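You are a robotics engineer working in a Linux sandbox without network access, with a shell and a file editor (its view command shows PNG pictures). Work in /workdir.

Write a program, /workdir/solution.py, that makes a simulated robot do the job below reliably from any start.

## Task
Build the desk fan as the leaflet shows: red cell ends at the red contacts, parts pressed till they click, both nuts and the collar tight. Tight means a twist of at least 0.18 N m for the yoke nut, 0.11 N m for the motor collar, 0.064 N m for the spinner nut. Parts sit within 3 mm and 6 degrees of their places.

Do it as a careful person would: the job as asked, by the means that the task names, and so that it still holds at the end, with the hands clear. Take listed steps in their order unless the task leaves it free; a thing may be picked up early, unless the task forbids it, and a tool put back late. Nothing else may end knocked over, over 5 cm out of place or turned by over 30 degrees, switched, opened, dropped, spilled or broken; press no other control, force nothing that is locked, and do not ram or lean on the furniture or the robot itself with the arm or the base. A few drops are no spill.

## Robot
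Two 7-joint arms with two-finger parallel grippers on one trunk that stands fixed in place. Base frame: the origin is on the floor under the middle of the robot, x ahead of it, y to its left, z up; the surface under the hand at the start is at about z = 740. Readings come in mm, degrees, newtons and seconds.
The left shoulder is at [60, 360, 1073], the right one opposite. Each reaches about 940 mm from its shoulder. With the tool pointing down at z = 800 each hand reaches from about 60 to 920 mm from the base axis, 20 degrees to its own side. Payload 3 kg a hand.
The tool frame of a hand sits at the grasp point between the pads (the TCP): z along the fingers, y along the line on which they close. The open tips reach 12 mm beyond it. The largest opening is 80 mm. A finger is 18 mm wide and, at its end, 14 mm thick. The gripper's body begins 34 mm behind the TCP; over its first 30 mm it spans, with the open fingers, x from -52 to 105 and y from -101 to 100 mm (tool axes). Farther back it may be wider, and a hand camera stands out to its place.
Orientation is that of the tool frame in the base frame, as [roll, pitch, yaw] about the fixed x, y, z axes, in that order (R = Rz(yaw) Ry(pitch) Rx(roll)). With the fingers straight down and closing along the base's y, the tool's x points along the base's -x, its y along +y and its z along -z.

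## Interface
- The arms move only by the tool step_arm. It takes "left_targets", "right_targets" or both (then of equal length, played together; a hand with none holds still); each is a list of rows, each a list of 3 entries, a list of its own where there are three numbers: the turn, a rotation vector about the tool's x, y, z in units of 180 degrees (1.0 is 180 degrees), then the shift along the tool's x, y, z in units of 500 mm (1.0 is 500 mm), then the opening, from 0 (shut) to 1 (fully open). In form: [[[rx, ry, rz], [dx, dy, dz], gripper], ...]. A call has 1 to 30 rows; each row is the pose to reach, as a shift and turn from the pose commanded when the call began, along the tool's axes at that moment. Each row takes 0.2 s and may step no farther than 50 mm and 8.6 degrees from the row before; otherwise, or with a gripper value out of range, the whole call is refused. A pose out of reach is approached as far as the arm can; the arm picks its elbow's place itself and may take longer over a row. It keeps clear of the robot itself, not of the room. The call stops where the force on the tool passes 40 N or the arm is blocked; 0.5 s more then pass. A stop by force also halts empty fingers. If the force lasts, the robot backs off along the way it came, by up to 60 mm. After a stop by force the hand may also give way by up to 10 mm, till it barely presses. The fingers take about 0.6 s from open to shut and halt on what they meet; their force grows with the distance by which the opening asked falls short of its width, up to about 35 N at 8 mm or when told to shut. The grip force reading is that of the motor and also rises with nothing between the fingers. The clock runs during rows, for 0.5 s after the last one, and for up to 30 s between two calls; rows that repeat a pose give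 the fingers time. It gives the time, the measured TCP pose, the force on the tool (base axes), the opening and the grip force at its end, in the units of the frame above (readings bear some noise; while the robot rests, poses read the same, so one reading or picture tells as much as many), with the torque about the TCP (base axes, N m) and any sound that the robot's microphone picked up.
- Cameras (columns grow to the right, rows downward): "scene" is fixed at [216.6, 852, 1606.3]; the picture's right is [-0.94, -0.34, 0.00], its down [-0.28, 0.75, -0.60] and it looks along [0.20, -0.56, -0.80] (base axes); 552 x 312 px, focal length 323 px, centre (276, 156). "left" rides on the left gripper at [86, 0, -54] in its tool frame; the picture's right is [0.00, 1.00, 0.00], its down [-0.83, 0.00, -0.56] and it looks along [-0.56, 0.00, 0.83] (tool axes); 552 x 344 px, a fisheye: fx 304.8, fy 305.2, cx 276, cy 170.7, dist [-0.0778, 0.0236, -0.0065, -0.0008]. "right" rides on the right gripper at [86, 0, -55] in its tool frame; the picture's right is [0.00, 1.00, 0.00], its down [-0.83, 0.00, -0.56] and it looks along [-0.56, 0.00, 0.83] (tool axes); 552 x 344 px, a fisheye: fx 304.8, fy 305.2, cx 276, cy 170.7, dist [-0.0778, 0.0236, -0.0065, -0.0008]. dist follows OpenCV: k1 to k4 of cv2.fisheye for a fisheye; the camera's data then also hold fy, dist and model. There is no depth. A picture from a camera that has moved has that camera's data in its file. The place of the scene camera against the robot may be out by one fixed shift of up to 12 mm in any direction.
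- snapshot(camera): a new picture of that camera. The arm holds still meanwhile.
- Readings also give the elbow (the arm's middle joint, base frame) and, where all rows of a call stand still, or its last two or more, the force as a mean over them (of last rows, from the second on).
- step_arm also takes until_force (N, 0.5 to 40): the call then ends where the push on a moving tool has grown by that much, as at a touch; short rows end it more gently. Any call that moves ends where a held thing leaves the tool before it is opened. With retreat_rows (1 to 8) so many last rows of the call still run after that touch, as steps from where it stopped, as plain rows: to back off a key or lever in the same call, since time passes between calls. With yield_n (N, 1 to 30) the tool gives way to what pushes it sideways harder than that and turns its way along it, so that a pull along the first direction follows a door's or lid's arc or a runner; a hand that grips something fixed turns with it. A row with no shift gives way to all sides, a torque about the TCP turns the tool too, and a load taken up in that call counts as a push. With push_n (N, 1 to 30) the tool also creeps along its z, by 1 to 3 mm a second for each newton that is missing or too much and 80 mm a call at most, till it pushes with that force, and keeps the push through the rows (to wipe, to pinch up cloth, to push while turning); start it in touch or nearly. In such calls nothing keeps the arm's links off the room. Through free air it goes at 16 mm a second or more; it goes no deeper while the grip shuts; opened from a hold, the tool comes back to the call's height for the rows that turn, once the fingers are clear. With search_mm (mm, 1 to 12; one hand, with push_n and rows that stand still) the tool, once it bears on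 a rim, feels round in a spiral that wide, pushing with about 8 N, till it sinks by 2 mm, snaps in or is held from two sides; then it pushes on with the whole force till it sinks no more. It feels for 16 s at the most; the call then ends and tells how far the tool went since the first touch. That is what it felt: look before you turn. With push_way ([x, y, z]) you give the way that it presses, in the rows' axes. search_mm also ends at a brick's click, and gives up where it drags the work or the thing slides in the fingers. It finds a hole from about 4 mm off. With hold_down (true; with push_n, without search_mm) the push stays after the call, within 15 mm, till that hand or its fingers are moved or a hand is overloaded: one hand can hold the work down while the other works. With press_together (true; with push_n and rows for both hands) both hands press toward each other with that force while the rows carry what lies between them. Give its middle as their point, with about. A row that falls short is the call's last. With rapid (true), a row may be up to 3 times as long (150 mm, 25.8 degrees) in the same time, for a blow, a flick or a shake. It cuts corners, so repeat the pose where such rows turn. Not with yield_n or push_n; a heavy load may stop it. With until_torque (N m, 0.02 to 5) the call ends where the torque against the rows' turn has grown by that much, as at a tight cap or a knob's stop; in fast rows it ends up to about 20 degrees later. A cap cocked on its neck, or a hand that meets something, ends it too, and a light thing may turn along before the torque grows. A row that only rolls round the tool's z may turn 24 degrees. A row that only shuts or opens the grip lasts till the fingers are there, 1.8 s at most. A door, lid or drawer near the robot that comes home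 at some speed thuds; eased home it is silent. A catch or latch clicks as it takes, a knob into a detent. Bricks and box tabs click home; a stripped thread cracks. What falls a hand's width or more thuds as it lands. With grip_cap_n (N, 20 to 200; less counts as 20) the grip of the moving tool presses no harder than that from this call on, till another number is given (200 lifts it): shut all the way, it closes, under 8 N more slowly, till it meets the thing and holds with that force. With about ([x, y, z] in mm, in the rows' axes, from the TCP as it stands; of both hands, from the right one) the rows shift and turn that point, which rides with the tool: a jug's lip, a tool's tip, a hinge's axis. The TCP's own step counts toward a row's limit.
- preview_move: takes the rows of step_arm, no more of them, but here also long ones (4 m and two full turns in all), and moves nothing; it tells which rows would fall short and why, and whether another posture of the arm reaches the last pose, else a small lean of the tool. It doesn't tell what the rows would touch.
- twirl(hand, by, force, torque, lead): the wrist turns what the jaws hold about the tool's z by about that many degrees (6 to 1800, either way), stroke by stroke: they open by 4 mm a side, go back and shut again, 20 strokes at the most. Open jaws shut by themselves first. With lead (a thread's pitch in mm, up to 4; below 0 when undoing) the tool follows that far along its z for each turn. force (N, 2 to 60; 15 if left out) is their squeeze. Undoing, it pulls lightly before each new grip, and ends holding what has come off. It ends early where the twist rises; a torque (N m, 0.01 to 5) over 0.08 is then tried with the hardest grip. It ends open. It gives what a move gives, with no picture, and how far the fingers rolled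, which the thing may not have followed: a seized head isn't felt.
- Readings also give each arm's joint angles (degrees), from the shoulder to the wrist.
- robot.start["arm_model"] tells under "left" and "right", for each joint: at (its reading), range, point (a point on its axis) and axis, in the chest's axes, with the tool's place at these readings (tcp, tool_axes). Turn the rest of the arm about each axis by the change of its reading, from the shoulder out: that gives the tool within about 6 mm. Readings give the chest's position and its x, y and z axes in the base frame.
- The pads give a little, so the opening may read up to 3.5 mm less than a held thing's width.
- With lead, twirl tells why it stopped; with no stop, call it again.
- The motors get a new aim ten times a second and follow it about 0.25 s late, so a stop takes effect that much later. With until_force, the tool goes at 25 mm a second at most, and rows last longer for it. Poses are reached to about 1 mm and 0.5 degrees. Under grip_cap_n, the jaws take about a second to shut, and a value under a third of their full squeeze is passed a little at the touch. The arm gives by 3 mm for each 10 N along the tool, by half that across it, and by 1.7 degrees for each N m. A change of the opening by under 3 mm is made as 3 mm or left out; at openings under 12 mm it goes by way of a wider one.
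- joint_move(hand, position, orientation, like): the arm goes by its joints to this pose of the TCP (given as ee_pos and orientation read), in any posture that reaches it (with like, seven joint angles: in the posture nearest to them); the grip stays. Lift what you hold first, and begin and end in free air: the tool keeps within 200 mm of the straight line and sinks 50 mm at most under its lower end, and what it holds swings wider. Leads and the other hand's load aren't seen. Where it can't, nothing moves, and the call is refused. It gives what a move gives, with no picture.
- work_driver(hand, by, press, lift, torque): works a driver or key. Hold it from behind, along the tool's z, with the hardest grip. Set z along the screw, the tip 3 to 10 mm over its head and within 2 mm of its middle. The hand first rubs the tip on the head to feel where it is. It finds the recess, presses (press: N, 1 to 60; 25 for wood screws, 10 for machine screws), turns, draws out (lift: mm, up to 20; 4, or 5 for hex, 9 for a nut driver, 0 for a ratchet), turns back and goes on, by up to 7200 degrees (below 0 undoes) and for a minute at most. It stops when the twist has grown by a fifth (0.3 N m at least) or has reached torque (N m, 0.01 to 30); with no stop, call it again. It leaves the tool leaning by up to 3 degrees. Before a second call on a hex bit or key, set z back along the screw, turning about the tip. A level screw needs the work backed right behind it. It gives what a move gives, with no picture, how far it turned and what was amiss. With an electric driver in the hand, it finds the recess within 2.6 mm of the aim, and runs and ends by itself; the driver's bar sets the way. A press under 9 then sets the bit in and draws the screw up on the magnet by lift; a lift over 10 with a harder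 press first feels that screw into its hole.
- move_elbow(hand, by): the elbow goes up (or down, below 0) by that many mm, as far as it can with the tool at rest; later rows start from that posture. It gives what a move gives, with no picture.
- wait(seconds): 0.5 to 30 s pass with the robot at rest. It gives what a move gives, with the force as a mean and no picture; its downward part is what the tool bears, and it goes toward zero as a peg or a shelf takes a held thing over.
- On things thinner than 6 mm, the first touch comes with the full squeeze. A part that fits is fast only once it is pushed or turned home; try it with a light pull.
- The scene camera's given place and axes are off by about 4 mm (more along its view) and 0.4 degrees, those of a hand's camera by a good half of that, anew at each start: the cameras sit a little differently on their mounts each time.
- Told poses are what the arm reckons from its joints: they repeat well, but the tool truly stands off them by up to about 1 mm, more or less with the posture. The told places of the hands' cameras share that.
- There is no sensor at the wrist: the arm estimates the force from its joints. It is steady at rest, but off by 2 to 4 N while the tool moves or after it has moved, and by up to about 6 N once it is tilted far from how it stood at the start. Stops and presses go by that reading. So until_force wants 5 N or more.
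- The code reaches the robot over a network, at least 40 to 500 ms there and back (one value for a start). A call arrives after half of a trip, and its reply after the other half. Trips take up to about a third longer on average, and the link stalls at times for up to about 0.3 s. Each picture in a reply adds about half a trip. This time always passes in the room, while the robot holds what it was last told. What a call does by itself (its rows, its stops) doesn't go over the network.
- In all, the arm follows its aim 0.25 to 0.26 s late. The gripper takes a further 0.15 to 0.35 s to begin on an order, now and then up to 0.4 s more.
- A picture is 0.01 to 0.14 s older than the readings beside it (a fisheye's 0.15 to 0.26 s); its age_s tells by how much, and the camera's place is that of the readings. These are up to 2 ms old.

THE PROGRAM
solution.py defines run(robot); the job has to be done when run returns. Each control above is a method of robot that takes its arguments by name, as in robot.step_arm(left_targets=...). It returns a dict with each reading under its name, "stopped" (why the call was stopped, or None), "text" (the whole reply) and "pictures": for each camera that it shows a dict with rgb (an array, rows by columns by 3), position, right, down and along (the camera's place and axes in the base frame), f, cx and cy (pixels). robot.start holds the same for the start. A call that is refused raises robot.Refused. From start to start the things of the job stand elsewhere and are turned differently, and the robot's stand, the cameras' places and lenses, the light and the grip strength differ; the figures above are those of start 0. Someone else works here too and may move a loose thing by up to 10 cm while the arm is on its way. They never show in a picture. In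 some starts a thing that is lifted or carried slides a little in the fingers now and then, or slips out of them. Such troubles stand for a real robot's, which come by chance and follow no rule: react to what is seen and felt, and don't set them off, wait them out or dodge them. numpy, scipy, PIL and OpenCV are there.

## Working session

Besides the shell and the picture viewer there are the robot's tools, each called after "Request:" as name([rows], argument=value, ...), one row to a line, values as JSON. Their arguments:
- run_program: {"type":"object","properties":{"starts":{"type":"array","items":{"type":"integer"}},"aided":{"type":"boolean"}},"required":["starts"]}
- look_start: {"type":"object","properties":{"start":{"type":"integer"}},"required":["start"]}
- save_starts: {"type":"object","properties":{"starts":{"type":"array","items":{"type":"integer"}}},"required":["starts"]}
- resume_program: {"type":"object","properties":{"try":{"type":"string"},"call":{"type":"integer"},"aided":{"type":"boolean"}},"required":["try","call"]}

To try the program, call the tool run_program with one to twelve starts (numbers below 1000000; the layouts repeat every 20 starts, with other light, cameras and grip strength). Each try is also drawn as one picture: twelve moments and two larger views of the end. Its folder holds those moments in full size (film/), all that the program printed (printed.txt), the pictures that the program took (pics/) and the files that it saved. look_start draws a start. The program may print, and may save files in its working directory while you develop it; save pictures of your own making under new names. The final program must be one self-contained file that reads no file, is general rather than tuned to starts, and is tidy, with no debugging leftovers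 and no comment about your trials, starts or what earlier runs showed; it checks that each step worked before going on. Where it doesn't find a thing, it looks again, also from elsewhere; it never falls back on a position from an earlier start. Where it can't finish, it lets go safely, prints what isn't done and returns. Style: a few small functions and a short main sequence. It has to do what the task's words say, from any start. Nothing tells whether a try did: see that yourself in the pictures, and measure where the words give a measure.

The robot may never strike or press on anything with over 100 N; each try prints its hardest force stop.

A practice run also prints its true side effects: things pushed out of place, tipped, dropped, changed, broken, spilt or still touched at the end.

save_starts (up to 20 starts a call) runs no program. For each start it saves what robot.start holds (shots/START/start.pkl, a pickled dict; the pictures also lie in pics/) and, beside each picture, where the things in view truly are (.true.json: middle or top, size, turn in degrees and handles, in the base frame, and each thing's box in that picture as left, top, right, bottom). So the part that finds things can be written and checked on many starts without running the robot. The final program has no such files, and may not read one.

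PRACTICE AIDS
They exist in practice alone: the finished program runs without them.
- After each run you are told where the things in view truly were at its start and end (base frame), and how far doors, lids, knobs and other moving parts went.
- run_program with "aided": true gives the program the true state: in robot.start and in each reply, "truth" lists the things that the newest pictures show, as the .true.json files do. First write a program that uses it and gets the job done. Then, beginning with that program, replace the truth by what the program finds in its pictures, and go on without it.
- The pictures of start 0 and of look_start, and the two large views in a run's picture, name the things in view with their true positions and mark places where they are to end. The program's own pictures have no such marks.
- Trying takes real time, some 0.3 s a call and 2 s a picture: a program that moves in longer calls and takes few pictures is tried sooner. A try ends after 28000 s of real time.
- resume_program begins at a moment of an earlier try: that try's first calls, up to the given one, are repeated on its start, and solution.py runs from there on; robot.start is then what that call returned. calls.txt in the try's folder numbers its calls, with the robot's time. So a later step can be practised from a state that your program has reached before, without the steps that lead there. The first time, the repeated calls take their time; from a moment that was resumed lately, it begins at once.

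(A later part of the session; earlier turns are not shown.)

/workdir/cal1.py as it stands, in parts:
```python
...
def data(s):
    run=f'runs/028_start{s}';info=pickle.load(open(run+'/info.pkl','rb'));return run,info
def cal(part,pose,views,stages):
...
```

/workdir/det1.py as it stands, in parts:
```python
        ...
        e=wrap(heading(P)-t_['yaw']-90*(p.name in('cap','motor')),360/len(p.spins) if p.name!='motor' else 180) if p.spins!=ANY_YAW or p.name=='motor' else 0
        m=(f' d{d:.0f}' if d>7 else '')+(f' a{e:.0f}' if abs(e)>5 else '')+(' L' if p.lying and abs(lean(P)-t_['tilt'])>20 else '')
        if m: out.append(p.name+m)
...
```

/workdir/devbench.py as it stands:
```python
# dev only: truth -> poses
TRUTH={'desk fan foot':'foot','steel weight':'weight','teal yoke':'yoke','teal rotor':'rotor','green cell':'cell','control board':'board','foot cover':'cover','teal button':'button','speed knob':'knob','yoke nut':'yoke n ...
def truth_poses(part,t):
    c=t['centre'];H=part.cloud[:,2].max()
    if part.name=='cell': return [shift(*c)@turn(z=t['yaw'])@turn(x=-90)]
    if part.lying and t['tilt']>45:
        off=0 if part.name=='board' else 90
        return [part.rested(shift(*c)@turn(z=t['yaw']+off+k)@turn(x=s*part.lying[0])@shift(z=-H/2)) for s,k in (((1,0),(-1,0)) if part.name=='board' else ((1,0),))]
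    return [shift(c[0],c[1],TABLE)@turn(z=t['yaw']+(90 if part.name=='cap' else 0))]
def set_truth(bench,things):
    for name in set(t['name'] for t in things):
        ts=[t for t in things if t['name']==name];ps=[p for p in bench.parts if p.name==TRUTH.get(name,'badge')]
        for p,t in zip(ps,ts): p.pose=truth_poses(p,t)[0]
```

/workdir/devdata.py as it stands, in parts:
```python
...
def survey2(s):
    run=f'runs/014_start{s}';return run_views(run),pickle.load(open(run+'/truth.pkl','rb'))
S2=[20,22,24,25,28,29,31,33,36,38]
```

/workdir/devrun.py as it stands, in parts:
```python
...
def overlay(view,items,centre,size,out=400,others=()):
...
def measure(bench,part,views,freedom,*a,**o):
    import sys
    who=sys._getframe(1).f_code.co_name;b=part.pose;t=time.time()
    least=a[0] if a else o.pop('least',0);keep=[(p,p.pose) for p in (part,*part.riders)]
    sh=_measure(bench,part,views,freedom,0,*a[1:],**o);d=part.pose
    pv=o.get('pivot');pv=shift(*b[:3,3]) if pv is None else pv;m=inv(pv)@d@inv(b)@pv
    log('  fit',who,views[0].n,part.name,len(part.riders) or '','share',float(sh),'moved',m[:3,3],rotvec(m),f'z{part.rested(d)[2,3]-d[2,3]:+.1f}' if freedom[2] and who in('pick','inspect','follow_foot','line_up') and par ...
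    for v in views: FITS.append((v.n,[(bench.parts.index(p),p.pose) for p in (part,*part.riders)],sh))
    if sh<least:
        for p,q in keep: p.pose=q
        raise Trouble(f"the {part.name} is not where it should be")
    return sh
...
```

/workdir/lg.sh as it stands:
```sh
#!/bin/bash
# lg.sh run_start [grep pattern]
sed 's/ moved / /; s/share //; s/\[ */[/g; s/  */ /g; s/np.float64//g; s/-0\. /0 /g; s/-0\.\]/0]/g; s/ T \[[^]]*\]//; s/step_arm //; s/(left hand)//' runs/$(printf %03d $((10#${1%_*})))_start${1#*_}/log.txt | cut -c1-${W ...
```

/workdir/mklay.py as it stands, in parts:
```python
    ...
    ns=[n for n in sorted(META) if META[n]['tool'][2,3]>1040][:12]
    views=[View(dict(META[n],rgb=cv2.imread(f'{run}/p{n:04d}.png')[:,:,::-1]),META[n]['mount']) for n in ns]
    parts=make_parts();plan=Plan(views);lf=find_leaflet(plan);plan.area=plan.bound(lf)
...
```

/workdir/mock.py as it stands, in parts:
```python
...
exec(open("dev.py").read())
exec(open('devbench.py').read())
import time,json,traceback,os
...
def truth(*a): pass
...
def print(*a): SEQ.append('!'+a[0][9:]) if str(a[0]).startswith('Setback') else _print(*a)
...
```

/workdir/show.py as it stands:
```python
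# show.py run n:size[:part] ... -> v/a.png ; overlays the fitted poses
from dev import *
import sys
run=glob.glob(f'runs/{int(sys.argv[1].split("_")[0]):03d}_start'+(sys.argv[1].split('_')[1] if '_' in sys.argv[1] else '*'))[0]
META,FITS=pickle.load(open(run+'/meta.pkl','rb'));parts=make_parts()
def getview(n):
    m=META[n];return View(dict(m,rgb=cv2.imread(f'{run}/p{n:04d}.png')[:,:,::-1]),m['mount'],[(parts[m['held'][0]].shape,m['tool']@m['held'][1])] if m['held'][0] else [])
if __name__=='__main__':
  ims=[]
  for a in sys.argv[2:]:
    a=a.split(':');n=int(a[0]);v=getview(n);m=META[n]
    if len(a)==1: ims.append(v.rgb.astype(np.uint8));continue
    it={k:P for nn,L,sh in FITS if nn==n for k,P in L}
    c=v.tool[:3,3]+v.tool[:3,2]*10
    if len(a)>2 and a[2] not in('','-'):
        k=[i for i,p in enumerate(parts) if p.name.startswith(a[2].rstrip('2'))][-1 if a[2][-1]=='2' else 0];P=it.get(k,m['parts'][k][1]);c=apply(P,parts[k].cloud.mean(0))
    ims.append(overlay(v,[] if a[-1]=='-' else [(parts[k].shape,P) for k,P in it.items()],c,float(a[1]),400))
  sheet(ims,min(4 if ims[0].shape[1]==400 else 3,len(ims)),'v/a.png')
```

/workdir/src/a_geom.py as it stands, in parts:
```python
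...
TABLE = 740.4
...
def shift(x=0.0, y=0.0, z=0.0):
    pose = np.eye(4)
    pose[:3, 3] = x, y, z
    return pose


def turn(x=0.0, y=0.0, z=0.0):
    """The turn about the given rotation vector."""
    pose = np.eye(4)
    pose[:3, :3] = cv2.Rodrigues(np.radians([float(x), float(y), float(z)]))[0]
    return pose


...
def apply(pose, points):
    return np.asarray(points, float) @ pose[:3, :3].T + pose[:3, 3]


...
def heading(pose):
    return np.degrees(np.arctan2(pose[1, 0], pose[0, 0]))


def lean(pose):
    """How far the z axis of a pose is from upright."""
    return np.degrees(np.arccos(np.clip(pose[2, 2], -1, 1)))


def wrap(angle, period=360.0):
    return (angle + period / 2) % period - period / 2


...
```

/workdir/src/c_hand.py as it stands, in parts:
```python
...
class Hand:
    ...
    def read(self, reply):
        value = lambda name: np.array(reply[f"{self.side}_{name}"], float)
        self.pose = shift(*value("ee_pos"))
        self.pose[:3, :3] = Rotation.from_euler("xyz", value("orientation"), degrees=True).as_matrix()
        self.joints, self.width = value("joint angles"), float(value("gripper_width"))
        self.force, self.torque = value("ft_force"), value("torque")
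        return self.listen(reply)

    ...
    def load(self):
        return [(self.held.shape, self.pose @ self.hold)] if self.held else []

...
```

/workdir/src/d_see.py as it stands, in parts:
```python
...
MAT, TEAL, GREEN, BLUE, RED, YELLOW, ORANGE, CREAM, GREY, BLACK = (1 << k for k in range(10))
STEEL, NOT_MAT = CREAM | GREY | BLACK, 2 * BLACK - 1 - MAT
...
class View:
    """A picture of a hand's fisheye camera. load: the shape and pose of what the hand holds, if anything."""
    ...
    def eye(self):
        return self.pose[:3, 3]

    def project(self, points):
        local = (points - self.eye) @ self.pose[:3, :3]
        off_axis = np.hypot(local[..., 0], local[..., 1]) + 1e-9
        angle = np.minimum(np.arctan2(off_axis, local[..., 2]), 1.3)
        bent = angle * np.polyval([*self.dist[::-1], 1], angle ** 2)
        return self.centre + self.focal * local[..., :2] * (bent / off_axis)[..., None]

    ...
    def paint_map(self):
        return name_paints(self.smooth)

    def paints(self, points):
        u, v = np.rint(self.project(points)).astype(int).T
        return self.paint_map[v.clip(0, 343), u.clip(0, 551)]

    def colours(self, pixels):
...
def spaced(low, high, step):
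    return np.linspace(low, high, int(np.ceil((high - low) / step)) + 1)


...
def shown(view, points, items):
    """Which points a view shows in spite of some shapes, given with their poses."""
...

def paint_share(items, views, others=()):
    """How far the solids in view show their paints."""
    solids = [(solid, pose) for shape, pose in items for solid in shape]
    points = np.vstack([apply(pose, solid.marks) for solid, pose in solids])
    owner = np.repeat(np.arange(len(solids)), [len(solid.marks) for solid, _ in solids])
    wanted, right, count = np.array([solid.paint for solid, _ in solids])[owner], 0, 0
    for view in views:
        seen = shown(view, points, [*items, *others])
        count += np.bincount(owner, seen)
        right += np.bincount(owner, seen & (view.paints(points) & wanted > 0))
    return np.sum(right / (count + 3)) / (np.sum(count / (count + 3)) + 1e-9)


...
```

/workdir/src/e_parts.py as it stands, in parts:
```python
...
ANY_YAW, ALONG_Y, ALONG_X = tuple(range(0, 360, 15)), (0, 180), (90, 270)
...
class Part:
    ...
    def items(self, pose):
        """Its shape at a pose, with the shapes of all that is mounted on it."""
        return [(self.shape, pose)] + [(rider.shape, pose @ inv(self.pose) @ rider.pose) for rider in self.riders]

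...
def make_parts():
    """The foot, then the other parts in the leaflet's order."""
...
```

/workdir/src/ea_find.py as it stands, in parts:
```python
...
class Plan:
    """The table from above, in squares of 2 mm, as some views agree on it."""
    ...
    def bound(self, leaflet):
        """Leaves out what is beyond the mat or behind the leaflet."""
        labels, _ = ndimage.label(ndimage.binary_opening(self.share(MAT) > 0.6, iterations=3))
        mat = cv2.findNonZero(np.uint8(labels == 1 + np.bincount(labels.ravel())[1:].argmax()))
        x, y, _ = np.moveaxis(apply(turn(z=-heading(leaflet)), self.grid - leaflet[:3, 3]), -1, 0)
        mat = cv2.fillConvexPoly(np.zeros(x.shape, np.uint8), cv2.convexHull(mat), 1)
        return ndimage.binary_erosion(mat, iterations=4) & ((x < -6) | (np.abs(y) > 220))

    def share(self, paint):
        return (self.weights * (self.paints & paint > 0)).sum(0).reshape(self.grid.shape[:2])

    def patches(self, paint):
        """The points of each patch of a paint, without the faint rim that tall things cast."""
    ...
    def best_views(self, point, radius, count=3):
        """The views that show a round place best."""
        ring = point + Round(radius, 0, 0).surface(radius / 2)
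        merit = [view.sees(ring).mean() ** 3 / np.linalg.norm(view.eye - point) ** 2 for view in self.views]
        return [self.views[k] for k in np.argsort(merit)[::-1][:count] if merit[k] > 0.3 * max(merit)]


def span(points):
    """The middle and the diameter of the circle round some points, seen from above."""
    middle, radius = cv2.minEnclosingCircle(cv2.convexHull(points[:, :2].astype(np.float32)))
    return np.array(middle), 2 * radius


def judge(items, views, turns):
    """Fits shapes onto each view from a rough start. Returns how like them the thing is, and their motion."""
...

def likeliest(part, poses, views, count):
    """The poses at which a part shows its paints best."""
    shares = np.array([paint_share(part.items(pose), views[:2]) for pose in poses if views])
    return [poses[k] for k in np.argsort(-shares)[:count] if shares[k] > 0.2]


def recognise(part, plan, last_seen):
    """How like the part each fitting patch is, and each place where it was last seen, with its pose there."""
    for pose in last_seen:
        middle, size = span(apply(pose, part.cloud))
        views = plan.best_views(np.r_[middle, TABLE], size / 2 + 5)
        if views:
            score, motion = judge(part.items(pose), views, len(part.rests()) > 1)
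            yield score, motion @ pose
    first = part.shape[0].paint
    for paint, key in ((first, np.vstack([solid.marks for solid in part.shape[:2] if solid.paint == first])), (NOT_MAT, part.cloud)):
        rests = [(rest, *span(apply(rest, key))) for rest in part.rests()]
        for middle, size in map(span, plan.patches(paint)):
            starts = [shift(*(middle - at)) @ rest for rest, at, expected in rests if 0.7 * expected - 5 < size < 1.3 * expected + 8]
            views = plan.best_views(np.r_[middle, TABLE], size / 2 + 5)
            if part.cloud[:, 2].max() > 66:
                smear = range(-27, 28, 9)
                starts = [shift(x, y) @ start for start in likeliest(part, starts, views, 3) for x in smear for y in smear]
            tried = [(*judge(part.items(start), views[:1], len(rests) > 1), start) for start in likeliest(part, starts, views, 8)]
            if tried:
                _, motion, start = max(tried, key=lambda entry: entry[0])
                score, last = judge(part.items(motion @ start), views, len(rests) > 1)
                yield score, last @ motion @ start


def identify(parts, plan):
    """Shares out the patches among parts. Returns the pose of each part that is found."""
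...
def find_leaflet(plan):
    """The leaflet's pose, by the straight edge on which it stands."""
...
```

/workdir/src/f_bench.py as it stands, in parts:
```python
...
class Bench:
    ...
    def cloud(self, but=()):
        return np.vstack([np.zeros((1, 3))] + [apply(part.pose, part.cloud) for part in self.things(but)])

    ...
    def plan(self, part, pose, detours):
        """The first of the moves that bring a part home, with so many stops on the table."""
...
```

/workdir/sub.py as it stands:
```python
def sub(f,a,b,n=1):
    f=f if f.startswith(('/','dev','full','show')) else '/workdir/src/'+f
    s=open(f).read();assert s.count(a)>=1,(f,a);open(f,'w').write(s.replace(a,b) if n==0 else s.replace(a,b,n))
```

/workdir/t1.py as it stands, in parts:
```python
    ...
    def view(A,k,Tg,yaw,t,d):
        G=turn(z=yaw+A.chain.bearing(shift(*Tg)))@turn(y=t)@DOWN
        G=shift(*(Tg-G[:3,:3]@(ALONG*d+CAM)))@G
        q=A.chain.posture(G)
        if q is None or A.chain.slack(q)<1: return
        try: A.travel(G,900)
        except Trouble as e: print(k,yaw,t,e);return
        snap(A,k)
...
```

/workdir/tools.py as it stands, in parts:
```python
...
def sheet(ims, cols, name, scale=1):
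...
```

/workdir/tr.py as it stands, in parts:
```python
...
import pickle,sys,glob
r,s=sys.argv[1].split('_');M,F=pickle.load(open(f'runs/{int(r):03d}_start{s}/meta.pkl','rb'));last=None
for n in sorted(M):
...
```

```bash
cd /workdir; cp -r src old/src_ctx5; cat > /tmp/e1.py <<'E'
import sys;sys.path.insert(0,'/workdir')
from sub import sub
f='src/d_see.py'
sub(f,'''    def paints(self, points):
        u, v = np.rint(self.project(points)).astype(int).T
        return self.paint_map[v.clip(0, 343), u.clip(0, 551)]
''','''    def paints(self, points, offsets=None):
        """The paints seen at points; with offsets, for each of these small shifts along the table."""
        pixels = self.project(points)
        if offsets is not None:
            pixels = pixels + np.tensordot(offsets, [self.project(points + step) - pixels for step in np.eye(3)[:2]], 1)
        u, v = np.moveaxis(np.rint(pixels).astype(int), -1, 0)
        return self.paint_map[v.clip(0, 343), u.clip(0, 551)]
''')
sub(f,'''def paint_share(items, views, others=()):''','''def paint_share(items, views, others=(), offsets=None):''')
sub(f,'''        seen = shown(view, points, [*items, *others])
        count += np.bincount(owner, seen)
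        right += np.bincount(owner, seen & (view.paints(points) & wanted > 0))
    return np.sum(right / (count + 3)) / (np.sum(count / (count + 3)) + 1e-9)
''','''        seen = np.flatnonzero(shown(view, points, [*items, *others]))
        seen = seen[::1 + len(seen) // 400]
        owns = np.eye(len(solids), dtype=np.float32)[owner[seen]]
        count += owns.sum(0)
        right += (view.paints(points[seen], offsets) & wanted[seen] > 0) @ owns
    return np.sum(right / (count + 3), axis=-1) / (np.sum(count / (count + 3)) + 1e-9)
''')
f='src/ea_find.py'
sub(f,'''def likeliest(part, poses, views, count):
    """The poses at which a part shows its paints best."""
    shares = np.array([paint_share(part.items(pose), views[:2]) for pose in poses if views])
    return [poses[k] for k in np.argsort(-shares)[:count] if shares[k] > 0.2]
''','''def likeliest(part, poses, views, reach):
    """Slides a part round each of the poses. Returns the few at which it shows its paints best."""
    offsets = np.stack(np.meshgrid(*[np.linspace(-reach, reach, 13)] * 2), -1)
    shares = [cv2.GaussianBlur(paint_share(part.items(pose), views, offsets=offsets), (3, 3), 0.6) for pose in poses if views]
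    order = np.argsort([-share.max() for share in shares])[:8]
    return [shift(*offsets.reshape(-1, 2)[shares[k].argmax()]) @ poses[k] for k in order if shares[k].max() > 0.15]
''')
sub(f,'''            if part.cloud[:, 2].max() > 66:
                smear = range(-27, 28, 9)
                starts = [shift(x, y) @ start for start in likeliest(part, starts, views, 3) for x in smear for y in smear]
            tried = [(*judge(part.items(start), views[:1], len(rests) > 1), start) for start in likeliest(part, starts, views, 8)]
''','''            starts = likeliest(part, starts, views[:2], 27 if size > 100 else 9)
            tried = [(*judge(part.items(start), views[:1], len(rests) > 1), start) for start in starts]
''')
E
python3 /tmp/e1.py; cat sub.py
cat > surv.py <<'E'
# surv.py [names] : offline survey test on all saved surveys
from dev import *
exec(open('devbench.py').read())
import time
def sets():
    for run in sorted(glob.glob('runs/014_*')+glob.glob('runs/028_*')+glob.glob('runs/032_*')+glob.glob('runs/03[7-9]_*')+glob.glob('runs/0[4-9]?_*')):
        if not os.path.exists(run+'/meta.pkl'): continue
        META,_=pickle.load(open(run+'/meta.pkl','rb'));ns=[n for n in sorted(META) if META[n]['tool'][2,3]>1040][:12]
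        if len(ns)<12 or ns[0]>9: continue
        if '014' in run: T=pickle.load(open(run+'/truth.pkl','rb'))
        elif '028' in run: T=pickle.load(open(run+'/info.pkl','rb'))['survey_truth']
        else: T=list({(t['name'],tuple(t['centre'])):t for n in ns for t in META[n]['truth']}.values())
        if isinstance(T,dict): T=[t for ts in T.values() for t in ts]
        yield run[5:].replace('_start','_'),[View(dict(META[n],rgb=cv2.imread(f'{run}/p{n:04d}.png')[:,:,::-1]),META[n]['mount']) for n in ns] if not sys.argv[2:] or any(a in run for a in sys.argv[2:]) else None,T
_lsa=linear_sum_assignment
def linear_sum_assignment(s,**k):
    global SC;r=_lsa(s,**k);SC=s[r];return r
import dev;dev.linear_sum_assignment=linear_sum_assignment
for k,(name,V,T) in enumerate(sets()):
    if V is None or sys.argv[1]!='-' and k%2!=int(sys.argv[1]): continue
    t=time.time();plan=Plan(V);parts=make_parts();L=find_leaflet(plan);plan.area=plan.bound(L);F=identify(parts,plan);out=[]
    for p in parts:
        if p not in F: out.append('NO '+p.name);continue
        P=F[p];has=[t_ for t_ in T if TRUTH.get(t_['name'])==p.name]
        if not has: continue
        c=apply(P,(p.cloud.max(0)+p.cloud.min(0))/2);t_=min(has,key=lambda t:np.hypot(*(c[:2]-t['centre'][:2])));d=np.hypot(*(c[:2]-t_['centre'][:2]))
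        e=wrap(heading(P)-t_['yaw']-90*(p.name in('cap','motor')),360/len(p.spins) if p.name!='motor' else 180) if p.spins!=ANY_YAW or p.name=='motor' else 0
        m=(f' d{d:.0f}' if d>7 else '')+(f' a{e:.0f}' if abs(e)>7 else '')+(' L' if p.name in('cap','motor','board') and abs(lean(P)-t_['tilt'])>20 else '')
        if m: out.append(p.name+m)
    print(name,f'{time.time()-t:.0f}s',*out,'| low',*[f'{parts[k].name} {SC[k]:.2f}' for k in np.argsort(SC)[:2]],flush=True)
    if len(F)==len(parts):
        spots=plan.grid[::12, ::12][ndimage.binary_erosion(plan.area, iterations=30)[::12, ::12]][:, :2]
        pickle.dump(([F.get(p) for p in parts],L,spots),open(f'data/lay{int(name[4:])%20}.pkl','wb'))
E
(python3 surv.py 0 > v/s0.txt 2>&1 & python3 surv.py 1 > v/s1.txt 2>&1; wait); sort v/s0.txt v/s1.txt | cut -c1-200
```

```text
def sub(f,a,b,n=1):
    f=f if f.startswith(('/','dev','full','show')) else '/workdir/src/'+f
    s=open(f).read();assert s.count(a)>=1,(f,a);open(f,'w').write(s.replace(a,b) if n==0 else s.replace(a,b,n))
                         ~~~~~~~~~~~~~~~~~~~~~~~~~~~~~~~~~~~~~~~^^^^^^^^^^^^^^^^
                         ~~~~~~~~~~~~~~~~~~~~~~~~~~~~~~~~~~~~~~~^^^^^^^^^^^^^^^^
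                        ~~~~~~~~~^^^^^^^^
                        ~~~~~~~~~^^^^^^^^
    elif '028' in run: T=pickle.load(open(run+'/info.pkl','rb'))['survey_truth']
    elif '028' in run: T=pickle.load(open(run+'/info.pkl','rb'))['survey_truth']
    for k,(name,V,T) in enumerate(sets()):
    for k,(name,V,T) in enumerate(sets()):
  File "/workdir/surv.py", line 11, in sets
  File "/workdir/surv.py", line 11, in sets
  File "/workdir/surv.py", line 19, in <module>
  File "/workdir/surv.py", line 19, in <module>
014_20 25s cap d8 L | low yoke 0.46 board 0.53
014_22 29s cap L | low yoke 0.33 motor 0.48
014_24 30s cap L | low button 0.48 yoke 0.51
014_25 26s cap L | low yoke 0.46 cover 0.50
014_28 27s yoke d7 | low yoke 0.36 cover 0.45
014_29 29s | low yoke 0.50 motor 0.52
014_31 25s | low yoke 0.44 motor 0.51
014_33 23s cap L | low yoke 0.50 board 0.57
014_36 28s | low board 0.46 motor 0.50
014_38 23s | low yoke 0.46 cover 0.48
KeyError: 'survey_truth'
KeyError: 'survey_truth'
Traceback (most recent call last):
Traceback (most recent call last):Traceback (most recent call last):
  File "/tmp/e1.py", line 4, in <module>
    sub(f,'''    def paints(self, points):
    ~~~^^^^^^^^^^^^^^^^^^^^^^^^^^^^^^^^^^^
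  File "/workdir/sub.py", line 3, in sub
    s=open(f).read();assert s.count(a)>=1,(f,a);open(f,'w').write(s.replace(a,b) if n==0 else s.replace(a,b,n))
      ~~~~^^^
FileNotFoundError: [Errno 2] No such file or directory: '/workdir/src/src/d_see.py'
```

```bash
cd /workdir; sed -i "s#f='src/#f='#" /tmp/e1.py; python3 /tmp/e1.py; python3 -c "
import pickle
I=pickle.load(open('/workdir/runs/028_start41/info.pkl','rb'));print({k:(type(v).__name__) for k,v in I.items()})"
```

```text
{'survey': 'list', 'n0': 'int', 'rg': 'list', 'rg_truth': 'dict', 'lf': 'list', 'lf_truth': 'dict', 'lg': 'list', 'lg_truth': 'dict'}
```

```bash
cd /workdir; sed -i "s#T=pickle.load(open(run+'/info.pkl','rb'))\['survey_truth'\]#I=pickle.load(open(run+'/info.pkl','rb'));T={**I['lg_truth'],**I['lf_truth'],**I['rg_truth']}#" surv.py; python3 -c "
import pickle
I=pickle.load(open('/workdir/runs/028_start41/info.pkl','rb'));print(I['survey'][:2],str(I['rg_truth'])[:200])"; (python3 surv.py 0 > v/s0.txt 2>&1 & python3 surv.py 1 > v/s1.txt 2>&1; wait); sort v/s0.txt v/s1.txt | cut -c1-200
```

```text
[array([[ 1.83767738e-01,  9.82969694e-01, -2.15182198e-08,
         5.32197078e+02],
       [-9.82969694e-01,  1.83767738e-01, -1.99051763e-08,
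         1.07530105e+02],
       [-1.56118305e-08,  2.48096872e-08,  1.00000000e+00,
         7.39672806e+02],
       [ 0.00000000e+00,  0.00000000e+00,  0.00000000e+00,
         1.00000000e+00]]), array([[-7.66822809e-01, -1.22472450e-01, -6.30066091e-01,
         3.13564269e+02],
       [-6.41858847e-01,  1.46316694e-01,  7.52734113e-01,
         1.84873616e+02],
       [-3.45081162e-09,  9.81627182e-01, -1.90809004e-01,
         7.48274111e+02],
       [ 0.00000000e+00,  0.00000000e+00,  0.00000000e+00,
         1.00000000e+00]])] {'teal button': [{'name': 'teal button', 'centre': [649.0, 184.0, 745.0], 'size': [13.0, 13.0, 10.0], 'yaw': 97.0, 'tilt': 0, 'foot_top_z': [740.0, 750.0]}], 'motor collar': [{'name': 'motor collar', 
014_20 25s cover d486 a151 cap d8 L | low cover 0.34 yoke 0.46
014_22 28s NO cover rotor d37 | low cover 0.13 rotor 0.36
014_24 29s cover d518 a49 cap a7 L | low cover 0.33 button 0.48
014_25 26s cover d450 a31 cap L rotor d37 | low rotor 0.38 cover 0.40
014_28 25s cover d174 a146 yoke d7 motor a-7 | low cover 0.29 yoke 0.36
014_29 27s cover d265 a168 | low cover 0.25 yoke 0.51
014_31 24s cover d472 a20 rotor d31 | low cover 0.37 yoke 0.44
014_33 22s NO cover cap L | low cover 0.19 yoke 0.50
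014_36 28s cover d502 a127 | low cover 0.37 board 0.47
014_38 23s cover d490 a138 rotor d11 | low cover 0.34 rotor 0.35
028_41 27s cover d633 a83 cap L cap L rotor d39 | low cover 0.23 rotor 0.34
028_43 25s cover d486 a39 cap L | low cover 0.38 yoke 0.47
028_46 27s cover d256 a-94 cap L rotor d32 | low cover 0.26 rotor 0.35
028_47 23s cover d178 a-165 rotor d42 | low button 0.32 cover 0.33
028_50 28s cover d483 a132 cap a-8 L cap d139 rotor d35 | low cover 0.33 rotor 0.41
028_52 23s NO cover cap L | low cover 0.15 badge 0.40
028_54 22s cover d263 a46 NO yoke rotor d38 | low yoke 0.14 cover 0.24
028_55 26s cover d453 a121 | low cover 0.34 yoke 0.42
028_57 31s cover d638 a72 rotor d18 | low rotor 0.31 cover 0.38
028_59 24s cover d213 a149 rotor d22 | low rotor 0.34 cover 0.34
032_41 28s cover d633 a83 cap L cap d141 a28 rotor d8 | low cover 0.24 rotor 0.31
032_42 27s cover d263 a-137 cap L rotor d41 | low cover 0.23 yoke 0.39
032_46 28s cover d687 a86 cap L | low cover 0.24 board 0.43
032_50 29s cover d481 a-174 cap L cap L | low cover 0.37 motor 0.44
032_53 23s NO cover cap d7 L | low cover 0.18 yoke 0.53
032_55 29s cover d451 a126 | low cover 0.35 yoke 0.45
```

```bash
cd /workdir; python3 - <<'E'
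from sub import sub
sub('ea_find.py','27 if size > 100 else 9)','27 if part.cloud[:, 2].max() > 66 else 6)')
E
(python3 surv.py 0 > v/s0.txt 2>&1 & python3 surv.py 1 > v/s1.txt 2>&1; wait); sort v/s0.txt v/s1.txt | cut -c1-200
```

```text
014_20 26s cap d8 L | low yoke 0.46 board 0.53
014_22 30s | low yoke 0.39 motor 0.48
014_24 31s | low button 0.48 yoke 0.50
014_25 28s cap L | low yoke 0.46 cover 0.50
014_28 30s yoke d7 | low yoke 0.36 cover 0.45
014_29 31s | low yoke 0.51 motor 0.52
014_31 28s | low yoke 0.44 motor 0.50
014_33 25s cap L | low yoke 0.50 board 0.57
014_36 28s | low board 0.46 motor 0.50
014_38 25s | low yoke 0.46 cover 0.48
028_41 26s cap L | low cover 0.35 yoke 0.40
028_43 25s cap L | low yoke 0.47 board 0.50
028_46 27s cap L | low motor 0.39 yoke 0.43
028_47 24s | low button 0.32 cover 0.50
028_50 26s cap L cap a-8 L | low cap 0.46 motor 0.46
028_52 22s cap L | low badge 0.41 spinner nut 0.46
028_54 22s NO yoke | low yoke 0.14 button 0.52
028_55 26s | low yoke 0.42 cover 0.50
028_57 28s | low cover 0.42 yoke 0.43
028_59 24s | low yoke 0.48 button 0.56
032_41 26s cap d141 a28 cap L | low cover 0.36 yoke 0.42
032_42 25s cap L | low yoke 0.39 button 0.50
032_46 26s cap L | low yoke 0.44 board 0.45
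032_50 27s cap L cap L | low motor 0.44 yoke 0.47
032_53 21s cap d7 L | low yoke 0.53 board 0.55
032_55 26s cap L | low yoke 0.45 cover 0.51
```

```bash
cd /workdir; cat > /tmp/x.py <<'E'
import sys;sys.argv=['x','28_54']
sys.path.insert(0,'/workdir')
from show import *
ns=[n for n in sorted(META) if META[n]['tool'][2,3]>1040][:12];views=[getview(n) for n in ns]
plan=Plan(views);lf=find_leaflet(plan);plan.area=plan.bound(lf);part=[p for p in parts if p.name=='yoke'][0]
I=pickle.load(open(run+'/info.pkl','rb'));t={**I['lg_truth'],**I['lf_truth'],**I['rg_truth']}.get('teal yoke');print(t)
for pts in plan.patches(TEAL): print('teal',span(pts))
for pts in plan.patches(NOT_MAT):
    if span(pts)[1]>60: print('any',span(pts))
for s,P in recognise(part,plan,[]): print(round(s,2),P[:3,3],round(heading(P)))
c=np.array(t[0]['centre']) if t else I['survey'][8][:3,3]
vs=plan.best_views(np.r_[c[:2],TABLE],90);ims=[]
P=shift(*c[:2],TABLE)@turn(z=t[0]['yaw'] if t else 0)
print(judge(part.items(P),vs,1)[0],[paint_share(part.items(P),[v]) for v in vs])
for v in vs:
    ims.append(overlay(v,[],c,260,300))
    m=np.uint8((v.paint_map==TEAL)*255);v.rgb=np.dstack([m,m,m]).astype(np.float32);ims.append(overlay(v,[(part.shape,P)],c,260,300))
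sheet(ims,6,'v/a.png')
E
python3 /tmp/x.py
```

```text
[{'name': 'teal yoke', 'centre': [605.0, 576.0, 789.0], 'size': [172.0, 42.0, 98.0], 'yaw': -100.0, 'tilt': 0, 'foot_top_z': [740.0, 838.0]}]
teal (array([ 400. , -408.5]), 13.60167121887207)
teal (array([484.91, -54.73]), 126.21028137207031)
teal (array([750.45,  99.68]), 16.92127227783203)
teal (array([504., 200.]), 11.313908576965332)
teal (array([522., 238.]), 12.649311065673828)
teal (array([599., 491.]), 15.231746673583984)
teal (array([621.25, 610.99]), 175.9951934814453)
any (array([ 454.69, -208.03]), 60.3027229309082)
any (array([679.4 , -71.82]), 144.60252380371094)
any (array([484.91, -54.73]), 126.21028137207031)
any (array([610.73, 129.27]), 142.2050018310547)
any (array([455., 163.]), 96.20830535888672)
any (array([683.61, 336.85]), 167.5389862060547)
any (array([469.37, 374.46]), 143.17124938964844)
any (array([621.25, 610.99]), 175.9951934814453)
0.09 [497.65 -78.57 740.4 ] 123
0.14 [616.09 615.3  740.4 ] 83
0.44480026665919614 [np.float32(0.6769776), np.float32(0.47669542), np.float32(0.7315415)]
```

```bash
cd /workdir; python3 - <<'E'
from sub import sub
sub('ea_find.py','27 if part.cloud[:, 2].max() > 66 else 6)','42 if part.cloud[:, 2].max() > 66 else 6)')
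sub('ea_find.py','np.linspace(-reach, reach, 13)','spaced(-reach, reach, max(1.5, reach / 10))')
E
(python3 surv.py 0 > v/s0.txt 2>&1 & python3 surv.py 1 > v/s1.txt 2>&1; wait); sort v/s0.txt v/s1.txt | sed 's/cap L//g' | cut -c1-200 | awk '{printf "%s; ", $0}'; ls data
```

```text
014_20 22s cap d8 L | low yoke 0.46 board 0.53; 014_22 26s | low yoke 0.39 motor 0.48; 014_24 27s cap a7 L | low button 0.48 yoke 0.50; 014_25 23s  | low yoke 0.46 cover 0.50; 014_28 25s yoke d7 motor a-7 | low yoke 0.35 cover 0.45; 014_29 26s | low yoke 0.51 motor 0.52; 014_31 23s | low yoke 0.44 motor 0.51; 014_33 21s  | low yoke 0.50 board 0.57; 014_36 26s | low board 0.47 motor 0.50; 014_38 22s | low yoke 0.46 cover 0.48; 028_41 26s   | low cover 0.35 yoke 0.40; 028_43 24s  | low yoke 0.47 board 0.50; 028_46 26s  | low motor 0.39 yoke 0.43; 028_47 23s | low button 0.32 cover 0.50; 028_50 26s  cap a-8 L | low cap 0.46 motor 0.46; 028_52 21s  | low badge 0.40 spinner nut 0.46; 028_54 24s | low yoke 0.46 button 0.52; 028_55 27s | low yoke 0.42 cover 0.50; 028_57 30s | low cover 0.42 yoke 0.43; 028_59 25s | low yoke 0.48 button 0.55; 032_41 27s  cap d141 a28 | low cover 0.36 yoke 0.42; 032_42 25s  | low yoke 0.39 button 0.50; 032_46 28s  | low board 0.43 yoke 0.44; 032_50 28s   | low motor 0.44 yoke 0.47; 032_53 24s cap d7 L | low yoke 0.53 board 0.55; 032_55 28s | low yoke 0.45 cover 0.51; d10.pkl
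d17.pkl
d6.pkl
lay0.pkl
lay1.pkl
lay10.pkl
lay11.pkl
lay12.pkl
lay13.pkl
lay14.pkl
lay15.pkl
lay16.pkl
lay17.pkl
lay18.pkl
lay19.pkl
lay2.pkl
lay3.pkl
lay4.pkl
lay5.pkl
lay6.pkl
lay7.pkl
lay8.pkl
lay9.pkl
me_left10.pkl
me_left17.pkl
me_left3.pkl
me_left6.pkl
me_right10.pkl
me_right17.pkl
me_right3.pkl
me_right6.pkl
```

```bash
cd /workdir; for r in 32_53 32_46; do ./lg.sh $r "height|before|gap|seat|tips" | awk '/height/{printf "%s ",$2;next}{print ""; printf "%s | ",$0}' | grep -E "nut|collar|spinner|rotor|guard|badge" | cut -c1-230; done; ./lg.sh 32_53 stroke | awk '{printf "%s%s:%s ",$2,($4=="firm"?"F":""),($4=="firm"?$7:$6)}' | fold -w 220 | tail -5
```

```text
== state before yoke nut call 337 t 602.00 | 
 gap yoke nut 6.61 [0 0.1] [-0.4 0.8 5.9] 0 | 4.48 4.26 3.71 2.80 2.42 1.66 1.24 0.72 0.02 -0.52 -0.93 -1.53 -1.76 -2.86 -2.66 -2.68 
 seat yoke nut [0. -0.2 40. ] [0. -0.2 -1.6] -45.00 | 
== state before collar call 827 t 1555.40 | 
 gap collar 3.97 [-0.6 -0.4] [0.8 -1.1 5.9] 0 | 3.25 2.05 1.60 0.46 0.51 
 seat collar [0.1 -0.1 14.2] [0.1 -0.1 0.2] -0.00 | 
== state before rotor call 914 t 1740.40 | 
 gap rotor -1.25 [0 0.4] [-1.1 1.1 0.6] 0 | 
 seat rotor [-1.1 0.3 32.2] [-1.1 0.3 -1.8] 45.00 | 
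== state before spinner nut call 942 t 1782.80 | 
 gap spinner nut 7.23 [0.3 -0.3] [0.5 0.9 -0.4] 0 | 1.72 1.10 0.57 -0.07 -2.18 -3.35 -3.75 -3.64 -3.76 
 seat spinner nut [-0.8 0.3 55.7] [-0.8 0.3 -2.3] 75.00 | 
== state before guard call 1090 t 2098.10 | 
 gap guard 1.64 [0.3 0.1] [-5.3 -0.5 23.7] 1 | 
 seat guard [0 0 65.1] [0 0 0.1] -45.00 | 
== state before badge call 1120 t 2142.70 | 
== state before badge call 1169 t 2232.70 | 
 gap badge 0.86 [-0.2 0 ] [2.4 1. 0.9] 0 | 
 tips badge -1.37 [0.5 0.1 2. ] 1 | 
 seat badge [0 0.2 15.5] [0 0.2 -1.5] -90.00 | 
== state before yoke nut call 480 t 1102.10 | 
 gap yoke nut 7.09 [-0.3 0. ] [-1.5 1. 8.6] 0 | 4.85 4.63 4.68 4.39 4.14 4.01 3.45 2.90 2.22 1.77 1.25 0.92 0.34 0.33 0.02 -0.41 -0.98 -1.18 -1.18 -1.82 -1.89 -1.87 
 seat yoke nut [0.4 -0.2 40. ] [0.4 -0.2 -1.6] 45.00 | 
:0.07 29:0.13 30:0.04 31:0.05 32:0.06 33:-0.02 34:-0.07 35:0.12 36:0.06 37:0.10 38:0.05 39:0.06 40:0.11 41:0.03 42:-0.03 43:0.02 44:0.01 45:-0.01 46:-0.14 47:0.00 48:-0.05 49:-0.04 50:0.00 51:0.11 52:0.02 53:-0.01 54:0.0
4 55:-0.07 56:0.01 57:0.11 58:-0.04 59:0.01 60:-0.04 61:0.03 62:-0.16 63:0.07 64:-0.08 65:0.07 66:-0.02 67:-0.09 68:0.00 69:-0.21 70:-0.04 71:-0.15 72:0.01 73:-0.16 74:-0.10 75:-0.03 76:0.00 77:-0.04 78:-0.05 79:-0.07 80
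:0.03 81:-0.14 82:-0.01 83:0.06 84:0.18 85F:0.33 86F:0.53 1:0.00 2:-0.02 3:-0.06 4:0.01 5:-0.02 6:0.00 7:-0.10 8:0.03 9:0.06 10:0.09 11:0.07 12:-0.04 13:0.11 14:0.08 15:0.01 16:0.33 17F:0.52 18F:0.60 1:0.00 2:-0.00 3:0.0
2 4:0.05 5:0.16 6F:0.02 7:0.03 8:0.05 9:0.05 10:0.02 11:0.00 12:0.07 13:-0.05 14:-0.01 15:-0.05 16:0.11 17:-0.06 18:-0.08 19:0.01 20:-0.20 21:-0.06 22:0.04 23:0.11 24:0.08 25:0.04 26:0.03 27:-0.06 28:-0.10 29:0.00 30:-0.
01 31:-0.04 32:0.23 33F:0.34 34F:0.52 
```

```bash
cd /workdir; wc -l src/*
```

```text
  111 src/a_geom.py
   96 src/b_kin.py
  104 src/c_hand.py
  283 src/d_see.py
  130 src/e_parts.py
  118 src/ea_find.py
  175 src/f_bench.py
  302 src/g_work.py
   34 src/h_job.py
   18 src/z_main.py
 1371 total
```

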